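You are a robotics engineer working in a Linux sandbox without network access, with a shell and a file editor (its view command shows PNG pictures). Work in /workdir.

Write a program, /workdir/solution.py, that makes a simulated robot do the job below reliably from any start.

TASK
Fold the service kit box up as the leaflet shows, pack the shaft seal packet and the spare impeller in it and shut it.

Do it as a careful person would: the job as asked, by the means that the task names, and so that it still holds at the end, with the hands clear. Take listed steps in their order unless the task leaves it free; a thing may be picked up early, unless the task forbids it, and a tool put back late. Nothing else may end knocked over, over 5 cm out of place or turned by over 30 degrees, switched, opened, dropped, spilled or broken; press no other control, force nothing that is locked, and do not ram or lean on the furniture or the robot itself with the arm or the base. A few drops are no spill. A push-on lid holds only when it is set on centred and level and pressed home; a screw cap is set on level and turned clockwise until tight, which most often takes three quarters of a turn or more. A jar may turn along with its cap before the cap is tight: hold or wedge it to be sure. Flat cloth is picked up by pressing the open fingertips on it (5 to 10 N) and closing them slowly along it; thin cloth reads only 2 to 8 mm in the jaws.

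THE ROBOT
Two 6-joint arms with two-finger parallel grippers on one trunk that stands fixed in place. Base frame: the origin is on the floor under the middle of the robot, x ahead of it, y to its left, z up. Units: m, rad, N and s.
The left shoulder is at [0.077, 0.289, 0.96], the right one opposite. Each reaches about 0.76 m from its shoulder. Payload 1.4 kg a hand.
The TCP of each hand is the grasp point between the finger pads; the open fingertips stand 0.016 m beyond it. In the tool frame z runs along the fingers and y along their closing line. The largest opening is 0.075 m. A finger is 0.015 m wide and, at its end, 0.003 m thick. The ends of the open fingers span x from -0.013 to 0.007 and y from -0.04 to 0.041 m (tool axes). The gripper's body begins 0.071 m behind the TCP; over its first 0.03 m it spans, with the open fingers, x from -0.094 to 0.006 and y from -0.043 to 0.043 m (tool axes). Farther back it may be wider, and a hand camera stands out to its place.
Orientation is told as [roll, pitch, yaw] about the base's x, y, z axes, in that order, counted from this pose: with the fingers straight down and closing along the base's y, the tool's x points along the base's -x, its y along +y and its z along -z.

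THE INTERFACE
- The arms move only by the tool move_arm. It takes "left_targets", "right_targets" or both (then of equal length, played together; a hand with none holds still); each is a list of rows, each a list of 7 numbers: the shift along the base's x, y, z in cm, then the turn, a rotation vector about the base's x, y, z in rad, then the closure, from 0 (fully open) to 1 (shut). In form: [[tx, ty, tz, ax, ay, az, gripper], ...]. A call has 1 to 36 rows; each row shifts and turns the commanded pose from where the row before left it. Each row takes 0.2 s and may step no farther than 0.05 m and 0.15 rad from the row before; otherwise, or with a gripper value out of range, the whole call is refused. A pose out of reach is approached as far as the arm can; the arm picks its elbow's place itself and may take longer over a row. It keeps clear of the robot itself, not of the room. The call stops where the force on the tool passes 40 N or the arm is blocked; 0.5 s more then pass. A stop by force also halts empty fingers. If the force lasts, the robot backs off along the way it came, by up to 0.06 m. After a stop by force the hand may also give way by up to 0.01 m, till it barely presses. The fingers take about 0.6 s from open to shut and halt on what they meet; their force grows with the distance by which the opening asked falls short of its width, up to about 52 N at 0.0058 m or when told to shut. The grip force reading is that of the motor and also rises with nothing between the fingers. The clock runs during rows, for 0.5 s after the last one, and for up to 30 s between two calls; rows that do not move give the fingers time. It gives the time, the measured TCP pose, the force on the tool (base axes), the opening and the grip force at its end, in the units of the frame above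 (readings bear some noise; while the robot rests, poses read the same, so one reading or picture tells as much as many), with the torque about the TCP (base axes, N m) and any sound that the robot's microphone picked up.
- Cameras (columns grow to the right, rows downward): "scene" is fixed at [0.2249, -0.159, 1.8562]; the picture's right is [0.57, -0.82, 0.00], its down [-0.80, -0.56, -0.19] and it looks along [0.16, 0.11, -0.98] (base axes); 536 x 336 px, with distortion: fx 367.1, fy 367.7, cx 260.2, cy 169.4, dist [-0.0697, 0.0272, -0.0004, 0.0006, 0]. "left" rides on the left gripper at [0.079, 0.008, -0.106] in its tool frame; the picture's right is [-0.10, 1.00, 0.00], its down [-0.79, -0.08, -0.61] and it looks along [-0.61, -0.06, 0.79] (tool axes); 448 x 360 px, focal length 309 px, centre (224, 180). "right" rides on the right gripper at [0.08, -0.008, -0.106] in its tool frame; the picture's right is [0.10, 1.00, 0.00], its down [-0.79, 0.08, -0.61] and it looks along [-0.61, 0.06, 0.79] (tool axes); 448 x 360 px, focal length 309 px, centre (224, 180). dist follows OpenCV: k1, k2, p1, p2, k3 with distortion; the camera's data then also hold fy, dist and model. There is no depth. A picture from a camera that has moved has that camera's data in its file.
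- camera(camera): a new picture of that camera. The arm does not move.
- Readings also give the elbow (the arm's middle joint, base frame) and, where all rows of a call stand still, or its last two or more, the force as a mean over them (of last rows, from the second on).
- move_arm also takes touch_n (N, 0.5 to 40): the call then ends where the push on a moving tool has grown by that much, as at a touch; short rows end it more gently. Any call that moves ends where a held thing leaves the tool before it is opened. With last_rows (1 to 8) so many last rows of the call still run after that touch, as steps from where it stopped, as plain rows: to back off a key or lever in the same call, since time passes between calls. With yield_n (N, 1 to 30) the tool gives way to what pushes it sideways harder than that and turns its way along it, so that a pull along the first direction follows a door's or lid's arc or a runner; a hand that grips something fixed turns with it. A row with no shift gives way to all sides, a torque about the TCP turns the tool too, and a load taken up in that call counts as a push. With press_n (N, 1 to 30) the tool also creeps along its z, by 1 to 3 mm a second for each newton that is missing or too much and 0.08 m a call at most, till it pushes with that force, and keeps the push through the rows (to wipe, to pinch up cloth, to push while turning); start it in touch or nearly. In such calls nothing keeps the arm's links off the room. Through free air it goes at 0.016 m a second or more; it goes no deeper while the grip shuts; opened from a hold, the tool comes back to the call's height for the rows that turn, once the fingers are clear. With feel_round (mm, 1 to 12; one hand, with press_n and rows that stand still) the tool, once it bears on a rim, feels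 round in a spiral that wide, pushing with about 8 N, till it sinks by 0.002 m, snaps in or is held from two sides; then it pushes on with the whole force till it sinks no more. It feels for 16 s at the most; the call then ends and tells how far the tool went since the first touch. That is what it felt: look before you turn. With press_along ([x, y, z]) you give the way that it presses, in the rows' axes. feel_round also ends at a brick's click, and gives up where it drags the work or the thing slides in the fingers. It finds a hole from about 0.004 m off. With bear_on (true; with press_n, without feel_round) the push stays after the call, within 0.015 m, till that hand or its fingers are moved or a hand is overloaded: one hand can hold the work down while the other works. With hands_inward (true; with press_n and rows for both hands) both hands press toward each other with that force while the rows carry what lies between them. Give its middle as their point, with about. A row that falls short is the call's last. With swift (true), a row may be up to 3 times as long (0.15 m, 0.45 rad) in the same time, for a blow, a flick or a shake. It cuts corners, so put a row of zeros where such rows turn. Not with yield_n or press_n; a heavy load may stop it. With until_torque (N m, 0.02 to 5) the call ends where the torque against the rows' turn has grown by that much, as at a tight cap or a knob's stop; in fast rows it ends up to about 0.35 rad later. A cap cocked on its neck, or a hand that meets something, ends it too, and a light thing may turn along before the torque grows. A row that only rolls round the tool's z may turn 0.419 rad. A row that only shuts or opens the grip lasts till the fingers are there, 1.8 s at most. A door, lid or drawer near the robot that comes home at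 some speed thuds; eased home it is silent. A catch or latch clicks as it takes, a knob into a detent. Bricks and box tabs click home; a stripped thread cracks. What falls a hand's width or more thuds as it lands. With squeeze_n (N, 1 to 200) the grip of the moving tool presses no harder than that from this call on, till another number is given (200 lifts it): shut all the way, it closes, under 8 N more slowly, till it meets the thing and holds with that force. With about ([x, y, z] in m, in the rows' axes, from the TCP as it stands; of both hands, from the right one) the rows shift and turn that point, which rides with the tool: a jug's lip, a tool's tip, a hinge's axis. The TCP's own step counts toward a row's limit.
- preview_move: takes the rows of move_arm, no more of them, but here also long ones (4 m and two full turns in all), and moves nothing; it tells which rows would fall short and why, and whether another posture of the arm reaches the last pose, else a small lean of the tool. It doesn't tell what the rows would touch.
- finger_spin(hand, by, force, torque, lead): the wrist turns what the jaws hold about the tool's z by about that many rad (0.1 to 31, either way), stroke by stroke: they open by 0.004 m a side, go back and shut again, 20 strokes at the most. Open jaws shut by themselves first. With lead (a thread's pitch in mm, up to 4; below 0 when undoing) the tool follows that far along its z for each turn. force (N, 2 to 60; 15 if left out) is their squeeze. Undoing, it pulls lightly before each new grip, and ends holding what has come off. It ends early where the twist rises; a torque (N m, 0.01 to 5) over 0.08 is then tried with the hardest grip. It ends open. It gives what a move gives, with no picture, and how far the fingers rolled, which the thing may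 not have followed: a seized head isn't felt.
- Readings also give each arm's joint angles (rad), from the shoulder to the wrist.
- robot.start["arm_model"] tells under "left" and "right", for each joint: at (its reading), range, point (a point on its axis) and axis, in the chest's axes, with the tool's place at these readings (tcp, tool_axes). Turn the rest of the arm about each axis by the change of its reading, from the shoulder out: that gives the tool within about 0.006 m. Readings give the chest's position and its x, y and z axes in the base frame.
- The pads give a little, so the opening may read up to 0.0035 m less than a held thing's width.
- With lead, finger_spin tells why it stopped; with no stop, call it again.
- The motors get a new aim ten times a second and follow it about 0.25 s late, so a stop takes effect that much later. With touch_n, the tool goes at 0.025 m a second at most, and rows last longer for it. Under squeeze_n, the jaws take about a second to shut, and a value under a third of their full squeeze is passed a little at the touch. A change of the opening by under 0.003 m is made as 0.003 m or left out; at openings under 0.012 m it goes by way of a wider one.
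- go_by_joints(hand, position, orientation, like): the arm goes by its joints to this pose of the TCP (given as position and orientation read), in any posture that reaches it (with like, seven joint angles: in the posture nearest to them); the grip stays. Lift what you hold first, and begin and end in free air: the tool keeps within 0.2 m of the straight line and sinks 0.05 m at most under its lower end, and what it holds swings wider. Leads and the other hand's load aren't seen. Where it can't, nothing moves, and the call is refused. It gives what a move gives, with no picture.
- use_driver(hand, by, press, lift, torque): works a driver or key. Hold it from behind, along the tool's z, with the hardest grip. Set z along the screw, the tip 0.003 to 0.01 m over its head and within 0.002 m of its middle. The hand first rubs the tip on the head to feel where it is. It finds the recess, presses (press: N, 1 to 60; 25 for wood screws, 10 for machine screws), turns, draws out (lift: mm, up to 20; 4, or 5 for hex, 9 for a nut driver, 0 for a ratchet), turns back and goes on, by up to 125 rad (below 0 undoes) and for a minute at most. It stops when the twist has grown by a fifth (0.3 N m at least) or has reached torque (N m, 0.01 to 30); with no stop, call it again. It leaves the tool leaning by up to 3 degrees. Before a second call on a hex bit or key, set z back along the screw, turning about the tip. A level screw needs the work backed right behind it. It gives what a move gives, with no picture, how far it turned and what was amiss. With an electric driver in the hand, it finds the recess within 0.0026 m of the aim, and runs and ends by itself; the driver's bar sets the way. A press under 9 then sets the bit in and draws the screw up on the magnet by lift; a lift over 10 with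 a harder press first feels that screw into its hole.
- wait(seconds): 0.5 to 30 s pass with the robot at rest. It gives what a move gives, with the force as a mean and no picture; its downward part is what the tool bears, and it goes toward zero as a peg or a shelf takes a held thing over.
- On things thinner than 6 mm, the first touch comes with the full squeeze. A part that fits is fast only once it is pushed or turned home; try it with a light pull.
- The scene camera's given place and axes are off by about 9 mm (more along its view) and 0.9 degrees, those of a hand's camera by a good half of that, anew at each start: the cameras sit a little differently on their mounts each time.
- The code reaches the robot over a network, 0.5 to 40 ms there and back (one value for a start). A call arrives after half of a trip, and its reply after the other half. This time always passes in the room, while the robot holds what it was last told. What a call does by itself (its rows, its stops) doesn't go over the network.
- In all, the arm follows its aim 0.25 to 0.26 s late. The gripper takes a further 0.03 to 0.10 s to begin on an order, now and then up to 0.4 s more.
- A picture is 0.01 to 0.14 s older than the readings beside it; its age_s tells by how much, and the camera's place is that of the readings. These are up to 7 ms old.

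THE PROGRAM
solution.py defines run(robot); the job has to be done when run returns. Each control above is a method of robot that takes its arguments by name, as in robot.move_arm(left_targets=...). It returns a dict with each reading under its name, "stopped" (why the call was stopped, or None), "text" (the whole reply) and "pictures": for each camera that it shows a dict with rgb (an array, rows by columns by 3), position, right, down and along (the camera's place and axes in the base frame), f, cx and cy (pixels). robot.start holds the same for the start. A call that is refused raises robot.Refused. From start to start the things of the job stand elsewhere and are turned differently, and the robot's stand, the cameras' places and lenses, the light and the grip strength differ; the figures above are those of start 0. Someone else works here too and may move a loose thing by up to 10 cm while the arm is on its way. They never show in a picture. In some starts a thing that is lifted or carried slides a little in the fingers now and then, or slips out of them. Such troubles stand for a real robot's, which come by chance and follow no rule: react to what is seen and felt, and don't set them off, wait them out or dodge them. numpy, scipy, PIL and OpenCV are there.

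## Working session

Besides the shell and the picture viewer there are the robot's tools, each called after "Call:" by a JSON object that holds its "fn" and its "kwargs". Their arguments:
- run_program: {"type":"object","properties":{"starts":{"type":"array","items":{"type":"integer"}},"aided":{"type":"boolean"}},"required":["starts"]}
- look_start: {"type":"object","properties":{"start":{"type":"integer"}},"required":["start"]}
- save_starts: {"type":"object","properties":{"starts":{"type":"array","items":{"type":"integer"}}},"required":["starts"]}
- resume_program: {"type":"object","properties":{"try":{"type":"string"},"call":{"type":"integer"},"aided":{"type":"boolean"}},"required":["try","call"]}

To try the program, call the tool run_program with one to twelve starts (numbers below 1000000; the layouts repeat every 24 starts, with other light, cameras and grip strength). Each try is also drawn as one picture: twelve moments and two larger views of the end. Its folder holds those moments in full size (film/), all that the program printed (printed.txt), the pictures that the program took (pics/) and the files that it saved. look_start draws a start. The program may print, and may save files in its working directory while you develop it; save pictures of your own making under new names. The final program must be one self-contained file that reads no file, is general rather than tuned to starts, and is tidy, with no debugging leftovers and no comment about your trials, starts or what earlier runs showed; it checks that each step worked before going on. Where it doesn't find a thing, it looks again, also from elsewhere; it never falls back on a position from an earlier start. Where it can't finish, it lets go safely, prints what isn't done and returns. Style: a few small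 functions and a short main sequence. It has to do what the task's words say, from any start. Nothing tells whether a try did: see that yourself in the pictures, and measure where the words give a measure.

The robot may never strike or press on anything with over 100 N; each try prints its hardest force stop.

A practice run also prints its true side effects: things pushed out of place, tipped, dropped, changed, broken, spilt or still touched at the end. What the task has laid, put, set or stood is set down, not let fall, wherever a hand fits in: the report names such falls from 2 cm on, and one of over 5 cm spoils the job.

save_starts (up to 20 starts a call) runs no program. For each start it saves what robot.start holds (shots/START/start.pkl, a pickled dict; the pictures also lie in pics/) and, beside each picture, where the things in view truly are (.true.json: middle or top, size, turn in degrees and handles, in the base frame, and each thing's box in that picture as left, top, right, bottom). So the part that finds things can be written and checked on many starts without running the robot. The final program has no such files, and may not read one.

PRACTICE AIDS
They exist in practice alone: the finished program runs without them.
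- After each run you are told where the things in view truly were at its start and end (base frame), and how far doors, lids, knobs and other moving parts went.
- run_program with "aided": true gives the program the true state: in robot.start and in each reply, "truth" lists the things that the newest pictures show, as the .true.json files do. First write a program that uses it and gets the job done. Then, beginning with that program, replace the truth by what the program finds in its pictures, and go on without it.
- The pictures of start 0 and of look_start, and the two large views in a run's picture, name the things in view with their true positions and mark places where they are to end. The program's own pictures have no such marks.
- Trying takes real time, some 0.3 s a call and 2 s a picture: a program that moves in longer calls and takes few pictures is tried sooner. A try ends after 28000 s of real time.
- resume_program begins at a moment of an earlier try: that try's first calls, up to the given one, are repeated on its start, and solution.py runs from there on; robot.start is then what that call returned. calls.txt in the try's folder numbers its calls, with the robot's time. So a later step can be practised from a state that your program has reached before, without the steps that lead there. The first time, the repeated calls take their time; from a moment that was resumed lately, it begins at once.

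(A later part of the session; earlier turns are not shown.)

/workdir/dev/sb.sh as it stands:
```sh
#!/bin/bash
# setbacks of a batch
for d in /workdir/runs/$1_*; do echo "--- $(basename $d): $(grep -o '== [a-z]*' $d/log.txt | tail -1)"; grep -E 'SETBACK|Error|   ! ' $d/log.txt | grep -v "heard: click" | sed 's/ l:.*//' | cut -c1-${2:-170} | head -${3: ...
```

```bash
cd /workdir; dev/sb.sh 114 200 40; wc -l dev/p*.py
```

```text
--- 114_start0: == 
129 SETBACK the side+ does not stay folded
139 SETBACK the box's outline is not to be seen
431 SETBACK a flap could not be lifted
639 SETBACK the lid has sprung open
690 SETBACK the lid has sprung open
693 SETBACK the box is not where it was
697 SETBACK the box is not where it was
701 SETBACK the box is not where it was
--- 114_start14: == 
381 SETBACK the wing- does not stay folded
   ! 417 ['right hand out of reach, approached as far as the arm can: row 9 (row 9: the arm would meet the other arm; short by 0.017 m and 0.0 rad)']
417 SETBACK a move fell short
   ! 418 ['right hand out of reach, approached as far as the arm can: row 2 (row 2: the arm would meet the other arm; short by 0.027 m and 0.017 rad)']
418 SETBACK a move fell short
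   ! 419 ['right hand out of reach, approached as far as the arm can: row 2 (row 2: the arm would meet the other arm; short by 0.026 m and 0.017 rad)']
419 SETBACK a move fell short
   ! 420 ['right hand out of reach, approached as far as the arm can: row 2 (row 2: the arm would meet the other arm; short by 0.026 m and 0.017 rad)']
420 SETBACK a move fell short
   ! 421 ['right hand out of reach, approached as far as the arm can: row 2 (row 2: the arm would meet the other arm; short by 0.026 m and 0.017 rad)']
421 SETBACK a move fell short
--- 114_start15: == shut
451 SETBACK the wing- does not stay folded
510 SETBACK the wing- does not stay folded
710 SETBACK the lid has sprung open
--- 114_start18: == 
58 SETBACK the packet could not be set down
   ! 59 ['heard: thud']
80 SETBACK the packet could not be set down
101 SETBACK the packet could not be set down
108 SETBACK the packet is not in the jaws
130 SETBACK the packet could not be set down
--- 114_start20: == shut
--- 114_start22: == shut
   ! 271 ['stopped in row 16 (right hand): the held thing left the tool; the commanded pose is now the measured one']
   ! 401 ['right hand out of reach, approached as far as the arm can: row 18 (row 18: the arm would meet the other arm; short by 0.006 m and 0.017 rad)']
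526 SETBACK the impeller is not in the box
--- 114_start3: == 
565 SETBACK the lid has sprung open
616 SETBACK the lid has sprung open
619 SETBACK the box is not where it was
623 SETBACK the box is not where it was
627 SETBACK the box is not where it was
--- 114_start4: == shut
384 SETBACK a flap could not be lifted
416 SETBACK a flap could not be lifted
448 SETBACK a flap could not be lifted
479 SETBACK a flap could not be lifted
   ! 530 ['right hand out of reach, approached as far as the arm can: row 18 (row 18: the arm would meet the other arm; short by 0.006 m and 0.017 rad)']
658 SETBACK the impeller is not in the box
--- 114_start6: == 
618 SETBACK the lid has sprung open
669 SETBACK the lid has sprung open
720 SETBACK the lid has sprung open
   ! 784 ['heard: thud, thud, thud']
787 SETBACK the box's outline is not to be seen
795 SETBACK the box's outline is not to be seen
--- 114_start7: == 
   ! 292 ['stopped in row 7 (right hand): the held thing left the tool; the commanded pose is now the measured one']
   ! 293 ['stopped in row 2 (right hand): the held thing left the tool; the commanded pose is now the measured one']
   ! 294 ['stopped in row 2 (right hand): the held thing left the tool; the commanded pose is now the measured one']
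   ! 295 ['stopped in row 2 (right hand): the held thing left the tool; the commanded pose is now the measured one']
   ! 296 ['stopped in row 2 (right hand): the held thing left the tool; the commanded pose is now the measured one']
620 SETBACK the lid has sprung open
671 SETBACK the lid has sprung open
674 SETBACK the box is not where it was
732 SETBACK the box is not where it was
740 SETBACK the box's outline is not to be seen
--- 114_start8: == 
   ! 300 ['stopped in row 6 (right hand): the held thing left the tool; the commanded pose is now the measured one']
   ! 425 ['right hand out of reach, approached as far as the arm can: row 19 (row 19: the arm would meet the other arm; short by 0.02 m and 0.052 rad)']
   ! 427 ['right hand out of reach, approached as far as the arm can: row 4 (row 4: the arm would meet the other arm; short by 0.023 m and 0.017 rad)']
427 SETBACK a move fell short
   ! 440 ['left hand out of reach, approached as far as the arm can: row 2 (row 2: the arm would meet the other arm; short by 0.007 m and 0.017 rad)']
440 SETBACK a move fell short
   ! 441 ['left hand out of reach, approached as far as the arm can: row 2 (row 2: the arm would meet the other arm; short by 0.024 m and 0.017 rad)']
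441 SETBACK a move fell short
   ! 442 ['left hand out of reach, approached as far as the arm can: row 2 (row 2: the arm would meet the other arm; short by 0.02 m and 0.017 rad)']
442 SETBACK a move fell short
   ! 443 ['left hand out of reach, approached as far as the arm can: row 2 (row 2: the arm would meet the other arm; short by 0.022 m and 0.017 rad)']
443 SETBACK a move fell short
--- 114_start9: == 
   ! 278 ['stopped in row 9 (right hand): the held thing left the tool; the commanded pose is now the measured one']
   ! 436 ['right hand out of reach, approached as far as the arm can: row 9 (row 9: the arm would meet the other arm; short by 0.008 m and 0.0 rad)']
436 SETBACK a move fell short
   ! 437 ['right hand out of reach, approached as far as the arm can: row 2 (row 2: the arm would meet the other arm; short by 0.022 m and 0.017 rad)']
437 SETBACK a move fell short
   ! 438 ['right hand out of reach, approached as far as the arm can: row 2 (row 2: the arm would meet the other arm; short by 0.023 m and 0.017 rad)']
438 SETBACK a move fell short
   ! 439 ['right hand out of reach, approached as far as the arm can: row 2 (row 2: the arm would meet the other arm; short by 0.022 m and 0.017 rad)']
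439 SETBACK a move fell short
   ! 440 ['right hand out of reach, approached as far as the arm can: row 2 (row 2: the arm would meet the other arm; short by 0.028 m and 0.017 rad)']
440 SETBACK a move fell short
   526 dev/p1.py
   151 dev/p1b.py
   238 dev/p2.py
   688 dev/p3.py
   485 dev/p3_071.py
   531 dev/p3_073.py
   237 dev/p3_old.py
   309 dev/p3_pinch.py
   236 dev/p3_pump.py
   280 dev/p3_two.py
   237 dev/p4.py
   176 dev/p5.py
   225 dev/p6.py
    73 dev/plan.py
  4392 total
```

```bash
cd /workdir; cat dev/p5.py; cat dev/p6.py
```

```text
from p4 import *

# ---------------------------------------------------------------- the lid

LID_TORQUE, FLAP_TORQUE = 230.0, 190.0


def lift_lid(rig):
    """Take the lid by its raised flap and lift it, with the back wall, far enough for a finger to get behind it."""
    def route(slide, side, lean, backs=(0, 0, 30, 58)):
        stations = []
        for k, back in enumerate(backs):
            flap = rig.belief.angle("flap") + np.interp(back, (0, 58), (12, -8))
            R, t = panel_frame(rig, "flap", back=back, flap=flap)
            stations.append(Station(R @ vec(slide, FLAP + 22, CARD / 2) + t, jaws_across(Y, side, lean, back + flap - 90),
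                                    0 if k else 50, TIP, None, min(back / 12, 1.3) * turn(X, back) @ Z))
        return stations

    choices = list(product((-35, 0, 35), (0, 180), range(-24, 25, 6)))
    name, choice = team_up(rig, choices, route, [(lean / 35) ** 2 + abs(slide) / 300 for slide, _, lean in choices],
                           grips(rig, ("side+", "side-"), 8, {"back": 60}, {"back": 80}, {"back": 95}))
    first, *stations = route(*choice, np.r_[0, 4:59:6])
    rig.to(name, first.place - 30 * first.axes[:, 2], first.axes, width=first.opening)
    rig.to(name, first.place)
    rig.play()
    if not nip(rig, name):
        raise Stuck("the lid's flap was missed")
    for s in stations:
        rig.to(name, s.place, s.axes, s.force)
    rig.stay(name, 25)
    rig.play()
    rig.debug("held", name)
    back_off(rig, name, stations[5:])
    rig.jaws(name, 50)
    rig.to(name, stations[5].place + 50 * Z + 20 * Y)
    rig.play()
    rig.debug("lifted", name)
    rig.belief.expect("back", 20, 8)
    return name


def on_lid(rig, back, lid, radius, slide, axes, sliding=0.0):
    """The shut fingers on the lid's outer face, some way from its crease, with the force that it takes to fold it."""
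    R, t = panel_frame(rig, "lid", back=back, lid=lid)
    place = R @ vec(slide, LID + radius, 0) + t
    if back < 90:
        place = R @ vec(slide, FLAP, 0) + t - (FLAP - LID - radius) * Z
    torque = LID_TORQUE * max(min(lid / 14, 1), np.clip((back - 50) / 40, 0, 1) * radius / (radius + 53))
    return Station(place, axes, SHUT, TIP + 4 * np.sign(-axes[1, 1]) * Y, None, torque / radius * (R @ (Z - sliding * Y)))


def on_wall(side, slide, axes, force=0.0):
    """The shut fingers against the front wall (-1) or the back wall (1)."""
    return Station(vec(slide, side * (END + CARD / 2), 43), axes, SHUT, TIP - 4 * side * np.sign(axes[1, 1]) * Y,
                   -side * Y, -side * force * Y)


def on_flap(rig, lid, flap, slide, axes):
    """One finger on the flap's outer face, with the force that bends both it and the lid; the other is over the lid."""
    R, t = panel_frame(rig, "flap", back=90, lid=lid, flap=flap)
    across = FLAP_TORQUE * np.clip((flap - rig.belief.angle("flap")) / 42, 0, 1) / 28
    along = (np.interp(flap, (60, 64, 85, 95), (0, 200, 200, 250)) - across * (28 + 143 * np.cos(flap * DEG))) / (143 * np.sin(flap * DEG))
    return Station(R @ vec(slide, FLAP + 29, 0) + t, axes, 40, finger(-Y, axes, 41), None, R @ vec(0, along, across))


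def push_back_up(rig, name):
    """While the other hand still holds the box, push the back wall upright and hold it till its crease has set."""
    def route(slide, side, lean, tilt, backs=(30, 60, 90)):
        stations = [on_lid(rig, back, 0, 125, slide, jaws_across(Y, side, lean, tilt)) for back in backs]
        return [s._replace(force=1.3 * turn(X, back - 20) @ Z) for s, back in zip(stations, backs)]

    choice = best_route(rig, name, list(product((-35, 0, 35), (0, 180), range(-24, 25, 6), (-20, -27))), route)
    stations = route(*choice, np.r_[rig.belief.angle("back") - 2:90:7, 90])
    stations.append(stations[-1]._replace(place=stations[-1].place - 12 * Y))
    rig.arms[name].point = stations[0].point
    rig.travel(name, stations[0].place + 90 * Z + 40 * Y, stations[0].axes, SHUT)
    rig.to(name, stations[0].place + 30 * Y)
    sweep(rig, {name: slack_start(stations)}, 30)
    back_off(rig, name, stations[3:])
    rig.to(name, stations[3].place + 70 * Z)
    withdraw(rig, name, other(name))
    rig.belief.expect("back", 42, 6)


def best_route(rig, name, choices, route):
    routes = [route(*choice) for choice in choices]
    score = rate(rig, name, np.array([[s.place for s in r] for r in routes]), np.array([[s.axes for s in r] for r in routes]),
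                 np.array([s.force for s in routes[0]]), SHUT)[0] - [(c[2] / 35) ** 2 + abs(c[0]) / 300 for c in choices]
    print(name, round(score.max(), 2), choices[score.argmax()])
    return choices[score.argmax()]


# the angles of the back wall and the lid, and how far from the lid's crease the finger pushes
LOWER = [(42, 0, 125), (54, 0, 125), (64, 0, 125), (74, 0, 125), (83, 0, 125), (90, 0, 125), (90, 5, 112), (90, 12, 98),
         (90, 20, 85), (90, 28, 73), (90, 36, 63), (90, 43, 55), (90, 48, 50), (90, 54, 44)]
# the angles of the lid and its flap
TUCK = [(42, 54), (53, 56), (60, 62), (61, 70), (62, 78), (63, 86), (64, 94), (65, 101), (67, 105), (70, 105), (73, 103)]


def tuck_lid(rig):
    """One hand brings the lid down from behind and then backs the box, while the other tucks the flap in."""
    def rear_route(slide, side, lean, steps=[LOWER[k] for k in (0, 5, 9, -1)]):
        axes = jaws_across(Y, side, lean, -27)
        return [on_lid(rig, *step, slide, axes, 0.45) for step in steps] + [on_wall(1, slide, axes, 7)]

    def front_route(slide, side, lean, steps=[TUCK[k] for k in (0, 8, -1)]):
        axes = jaws_across(-Y, side, lean, -30)
        return [on_wall(-1, slide, axes)] + [on_flap(rig, *step, slide, axes) for step in steps]

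    rear, front = sorted(HANDS, key=lambda name: -rig.local(rig.arms[name].shoulder)[1])
    choices = list(product((-20, 0, 20), (0, 180), range(-24, 25, 6)))
    pushing, tucking = best_route(rig, rear, choices, rear_route), best_route(rig, front, choices, front_route)
    stop, start = front_route(*tucking)[0], rear_route(*pushing)[0]
    approach(rig, front, stop.place + 70 * Z - 30 * Y, stop.axes)
    approach(rig, rear, start.place + 90 * Z + 45 * Y, start.axes)
    (stop, *tuck), (*lower, backing) = front_route(*tucking, TUCK), rear_route(*pushing, LOWER)
    for name, s, behind in ((front, stop, -18 * Y), (rear, lower[0], 35 * Y)):
        rig.jaws(name, SHUT)
        rig.arms[name].point = s.point
        rig.to(name, s.place + behind)
    rig.play()
    sweep(rig, {rear: lower[:12], front: [stop._replace(force=-0.6 * (s.force @ Y) * Y) for s in lower[:12]]}, 0)
    rig.to(front, stop.place - 35 * Y, force=0 * Z)
    rig.to(front, vec(tucking[0], -115, 165))
    rig.play()
    sweep(rig, {rear: lower[11:] + lower[-1:] * 2, front: tuck[:1] * 3 + tuck[1:3]}, 0)
    round_corner = [backing._replace(place=backing.place + offset, normal=None, force=0 * Z)
                    for offset in (vec(0, -25, 45), vec(0, 30, 40), vec(0, 30, 0), vec(0, 10, 0))]
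    sweep(rig, {rear: round_corner + [backing._replace(force=-(s.force[1] + 0.5) * Y) for s in tuck[2:]],
                front: tuck[2:3] * 4 + tuck[2:]}, 0)
    rig.debug("tucked", front)
    rig.arms[front].point = finger(Y, stop.axes, 41)
    level = jaws_across(-Y, *tucking[1:], 3)
    rig.to(front, R=level, force=-4 * Z, width=56)
    rig.to(rear, force=-1.5 * Y)
    rig.play(may_slip=True)
    rig.debug("shifted", front)
    rig.arms[front].point = finger(Y, level, 57)
    rig.to(front, vec(tucking[0], -35, 55), force=-7 * Z, speed=20)
    rig.to(front, force=-13 * Z)
    rig.stay(front, 40)
    rig.play(may_slip=True)
    rig.debug("pressed", front)
    rig.to(rear, backing.place + 20 * Y, force=0 * Z)
    withdraw(rig, rear, front)


def lid_angle(rig):
    """The slope of the lid as seen from the side, 90 being level."""
    for panel in ("back", "lid", "flap", "wing+", "wing-"):
        rig.belief.expect(panel, 90, 2)
    return review(rig, "lid") + rig.belief.angle("back") - 90


def press_lid(rig):
    holds = pins(rig, np.array([vec(x, -35, 60) for x in (-30, 0, 30)]), opening=SHUT)
    scores = np.array([rate(rig, name, holds.tips[:, None], holds.axes[:, None], -HOLD * Z[None])[0] for name in HANDS])
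    hand, j = np.unravel_index(scores.argmax(), scores.shape)
    take_hold(rig, HANDS[hand], holds, j)
    rig.stay(HANDS[hand], 30)
    rig.play()
    withdraw(rig, HANDS[hand])


def shut_lid(rig):
    tuck_lid(rig)
    for _ in range(3):
        angle = lid_angle(rig)
        if angle > 85:
            return
        if angle < 65:
            for panel, rest in (("back", 52), ("lid", 52), ("flap", 45)):
                rig.belief.expect(panel, rest, 8)
            raise Stuck("the lid has sprung open")
        press_lid(rig)
    raise Stuck("the lid does not go right down")
from p5 import *

# ---------------------------------------------------------------- the job


def map_table(rig, overview):
    box = rig.box_cells(overview.eye)
    table = overview.find_table(box)
    rig.table, rig.leaflet = filled(table | ~grown(~box, 12)), overview.find_leaflet(box, table | box)
    if rig.leaflet.any():
        rig.leaflet_distance = distance_to(rig.leaflet)
        toward = GRID[rig.leaflet] - rig.belief.origin
        rig.leaflet_lean = 0.4 * unit(toward[np.linalg.norm(toward, axis=1).argmin()] * [1, 1, 0])


def survey(rig):
    """Find the blank, learn the errors of both arms and of the scene camera on it, and map the table."""
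    belief, before = rig.belief, rig.robot.start["pictures"]["scene"]
    hidden = rig.hidden(View(before))
    withdraw(rig, *HANDS)
    picture = rig.picture("scene")
    picture = dict(picture, rgb=np.where(hidden[..., None], picture["rgb"], before["rgb"]))
    overview = rig.overview("scene", picture, hidden)
    place, yaw, _ = overview.find_box(vec(420, 100, TABLE), range(-180, 180, 4), belief.angles, 400)
    place, yaw, agrees = overview.find_box(place, yaw + np.arange(-4, 4.1), belief.angles, 30)
    if agrees < 0.7:
        raise Stuck("the blank is not to be seen")
    belief.place_box(place, yaw)
    rig.use_box_frame()
    map_table(rig, overview)
    for name in HANDS:
        calibrate(rig, name)
        withdraw(rig, name)
    rig.scene_shift = (belief.origin - place) * [1, 1, 0]
    map_table(rig, rig.overview("scene", picture, hidden))
    look_down(rig, *VANTAGES[0])
    rig.table = filled(rig.table | rig.overview("right").find_table(rig.table))
    rig.table_depth = distance_to(~rig.table) - distance_to(rig.table)
    rig.items = {item: (vec(550, -100, TABLE), 0) for item in SIZES}
    for item in SIZES:
        find_item(rig, item)


# Where the arms can do each step: poses of the box (x, y, yaw) that span such a region, the handiest first.
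# Then the points of the box that need the table under them, with the margin that each wants.
BAYS = {
    "sides": ([(405, 70, 62), (400, 0, 60), (385, 160, 55), (455, 130, 75), (430, 20, 74), (360, 50, 58), (420, 170, 64)],
              [(-149, 0, 35), (149, 0, 35), (0, 50, 60)]),
    "ear-": ([(405, 70, 55), (400, -70, 25), (400, 60, 28), (500, -40, 30), (385, 160, 55), (440, 110, 68), (380, 0, 62)],
             [(0, 20, 60)]),
    "ear+": ([(375, -10, 12), (345, -60, 30), (345, 50, 12), (350, 85, -5), (400, -60, 15), (400, 35, -5), (425, -20, -5)],
             [(0, 20, 60), (0, 160, 40)]),
    "front": ([(412, 60, 27), (350, -50, 30), (360, 130, 20), (420, 130, 30), (470, 50, 20), (450, -50, 0), (370, 90, 0)],
              [(0, -195, 35), (-45, -72, 20), (0, 20, 60)]),
    "back ear+": ([(412, 60, 27), (360, -40, 30), (370, 130, 10), (435, 50, 25), (430, 135, 25), (400, 130, 42)],
                  [(0, 20, 60)]),
    "flap": ([(412, 60, 27), (405, -60, 25), (405, 95, 28), (420, 110, 40), (500, -50, 22), (490, 50, 28), (420, -60, 40)],
             [(0, 326, 35), (0, 200, 60), (0, 0, 50)]),
    "wing-": ([(485, 0, 39), (440, -80, 42), (445, 110, 45), (480, 130, 55), (560, -50, 29), (560, 10, 36), (510, -70, 32)],
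              [(-136, 215, 35), (0, 0, 50)]),
    "wing+": ([(485, 0, 39), (434, -70, 25), (434, 35, 25), (470, 35, 38), (525, -30, 40), (500, 40, 41), (445, -10, 12)],
              [(0, 215, 60), (0, 0, 50)]),
    "back": ([(420, 40, 10), (400, 130, 5), (455, 50, 10), (450, 130, 22), (440, -30, 0), (370, -30, 5), (435, 10, 23)],
             [(-86, 0, 15), (0, 0, 60)]),
    "lid": ([(415, 30, 12), (360, -60, 25), (360, 85, 15), (420, 70, 25), (460, -10, 10), (440, -60, 0), (400, 40, 0)],
            [(-60, -60, 15), (0, 0, 60)]),
}
ROLLED = np.array([90 * (n.startswith(("side", "front")) or n in ("top", "inner")) for n in NAMES])


def best_pose(rig, bay, now, angles):
    """The pose in a bay where the box is well borne and clear of the leaflet; the present one if it will do."""
    corners, supports = (np.array(part, float) for part in BAYS[bay])
    poses = np.random.default_rng(0).dirichlet(np.full(len(corners), 0.2), 1500) @ corners
    outside = np.linalg.norm((poses - now) / POSE_SCALE, axis=1).min() > 1
    poses = np.r_[[now], poses]

    def placed(points):
        return poses[:, None] * [1, 1, 0] + points @ expm(poses[:, 2:] * DEG * Z).swapaxes(1, 2)

    overhang = np.maximum(supports[:, 2] - lookup(rig.table_depth, placed(supports * [1, 1, 0])), 0).sum(1)
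    leaflet = lookup(rig.leaflet_distance, placed(box_outline(0 * Z, 0, angles)[::8]), 999).min(1)
    cost = overhang / 12 + (np.maximum(70 - leaflet, 0) / 30) ** 2 + np.linalg.norm((poses - corners[0]) / POSE_SCALE, axis=1) / 15
    cost[0] += 99 if outside else -0.9
    return poses[cost.argmin()]


def swept(start, goal, angles):
    """The cells that the box passes over between two poses."""
    return silhouette([hull for x, y, yaw in np.linspace(start, goal, 8) for hull in box_hulls(vec(x, y, TABLE), yaw, angles)])


def reserve_room(rig):
    """Mark the part of the table that the box will need."""
    rig.reserved, now = rig.box_cells(), rig.belief.pose
    for k, bay in enumerate(BAYS):
        angles = ROLLED * (k > list(BAYS).index("front"))
        before, now = now, best_pose(rig, bay, now, angles)
        rig.reserved |= swept(before, now, angles)


def clear_way(rig, way):
    """Put aside any item that lies in the way."""
    for item in rig.items:
        for _ in range(3):
            if np.linalg.norm(item_place(rig, item)) < 75:
                break
            see_item(rig, item, "scene", 130)
            if lookup(distance_to(way), rig.items[item][0][None]) > np.linalg.norm(SIZES[item][:2]) / 2 + 18:
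                break
            put_aside(rig, item, rig.reserved | way)


def bring_box(rig, bay):
    """Move the box to where the arms can do the next step."""
    for _ in range(8):
        now = rig.belief.pose
        goal = best_pose(rig, bay, now, rig.belief.angles)
        if np.linalg.norm((goal - now) / POSE_SCALE) < 1:
            return
        print("bring", bay, now, goal)
        clear_way(rig, swept(now, goal, rig.belief.angles))
        walls = [wall for wall in ("side+", "side-") if rig.belief.angle(wall) > 75]
        if walls:
            slide_box(rig, goal, grips(rig, walls))
        else:
            drag_blank(rig, now + (goal - now) / max(1, np.linalg.norm((goal - now) / vec(130, 130, 28))))
    raise Stuck("the box could not be brought within reach")


def make_room(rig):
    reserve_room(rig)
    clear_way(rig, rig.reserved)


def fold_side(rig, panel):
    fold_flap(rig, panel, pins(rig, BASE_PLACES, {panel: 152}), 152, 82)


def fold_wing(rig, panel):
    if panel == "wing-":
        holds = pins(rig, LID_PLACES, {panel: 138})
    else:
        holds = pins(rig, WING_HOLDS, {panel: 138}, opening=SHUT)
    fold_flap(rig, panel, holds, 152, 84)


def turn_ear(rig, m, n):
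    panel = ("front" if n < 0 else "back") + " ear" + "+-"[m < 0]
    fold_ear(rig, m, n, grips(rig) if (m, n) == (1, 1) else pins(rig, np.r_[BASE_PLACES[::2], LID_PLACES], {panel: 141}))


def fold_front(rig):
    fold_flap(rig, "front", pins(rig, FRONT_HOLDS), 92, 22)


def fold_inner(rig):
    if rig.clicks < 2:
        if rig.retries:
            fold_front(rig)
        roll_front(rig, pins(rig, FRONT_HOLDS))
    rig.belief.loosen(3, 1)
    for panel in np.array(NAMES)[ROLLED > 0]:
        rig.belief.expect(panel, 90, 1.5)


def fold_lid_flap(rig):
    holds = pins(rig, LID_PLACES, {"flap": 105})
    foremost = holds.tips[:, 1] + OPEN / 2 * np.abs(holds.axes[:, 1, 1])
    fold_flap(rig, "flap", holds._replace(cost=holds.cost + np.maximum(190 - foremost, 0) / 40), 105, 40)


def raise_back(rig):
    if rig.retries:
        rig.belief.expect("lid", rig.belief.angle("lid"), 20)
    if not rig.retries or review(rig, "back") < 32:
        push_back_up(rig, lift_lid(rig))
    if review(rig, "back") < 30:
        raise Stuck("the back wall does not stay up")


STEPS = [
    ("make room on the table", None, make_room),
    ("fold the left side wall up", "sides", fold_side, "side-"),
    ("fold the right side wall up", "sides", fold_side, "side+"),
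    ("turn the left front ear in", "ear-", turn_ear, -1, -1),
    ("turn the right front ear in", "ear+", turn_ear, 1, -1),
    ("fold the front wall up", "front", fold_front),
    ("roll the inner wall in till its tabs click", "front", fold_inner),
    ("turn the right back ear in", "back ear+", turn_ear, 1, 1),
    ("turn the left back ear in", "flap", turn_ear, -1, 1),
    ("fold the lid's flap", "flap", fold_lid_flap),
    ("fold the lid's left wing", "wing-", fold_wing, "wing-"),
    ("fold the lid's right wing", "wing+", fold_wing, "wing+"),
    ("fold the back wall up", "back", raise_back),
    ("pack the seal packet", "lid", pack, "packet"),
    ("pack the impeller", "lid", pack, "impeller"),
    ("shut the lid", "lid", shut_lid),
]


def let_go(rig):
    """Stop whatever was going on and take both hands away, the higher one first."""
    for name, arm in rig.arms.items():
        if rig.rows[name]:
            arm.rest()
            rig.adrift.add(name)
        rig.rows[name] = []
    withdraw(rig, *sorted(HANDS, key=lambda name: -rig.at(name)[0][2]))


def attempt(rig, bay, step, *arguments):
    """Do a step; after a setback let go, look at the box again and try in another way."""
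    for rig.retries in range(5):
        try:
            if rig.retries:
                let_go(rig)
                find_box_again(rig)
            if bay:
                bring_box(rig, bay)
            return step(rig, *arguments)
        except Stuck as trouble:
            setback = trouble
            rig.debug(f"SETBACK {trouble}", "left")
    raise setback
```

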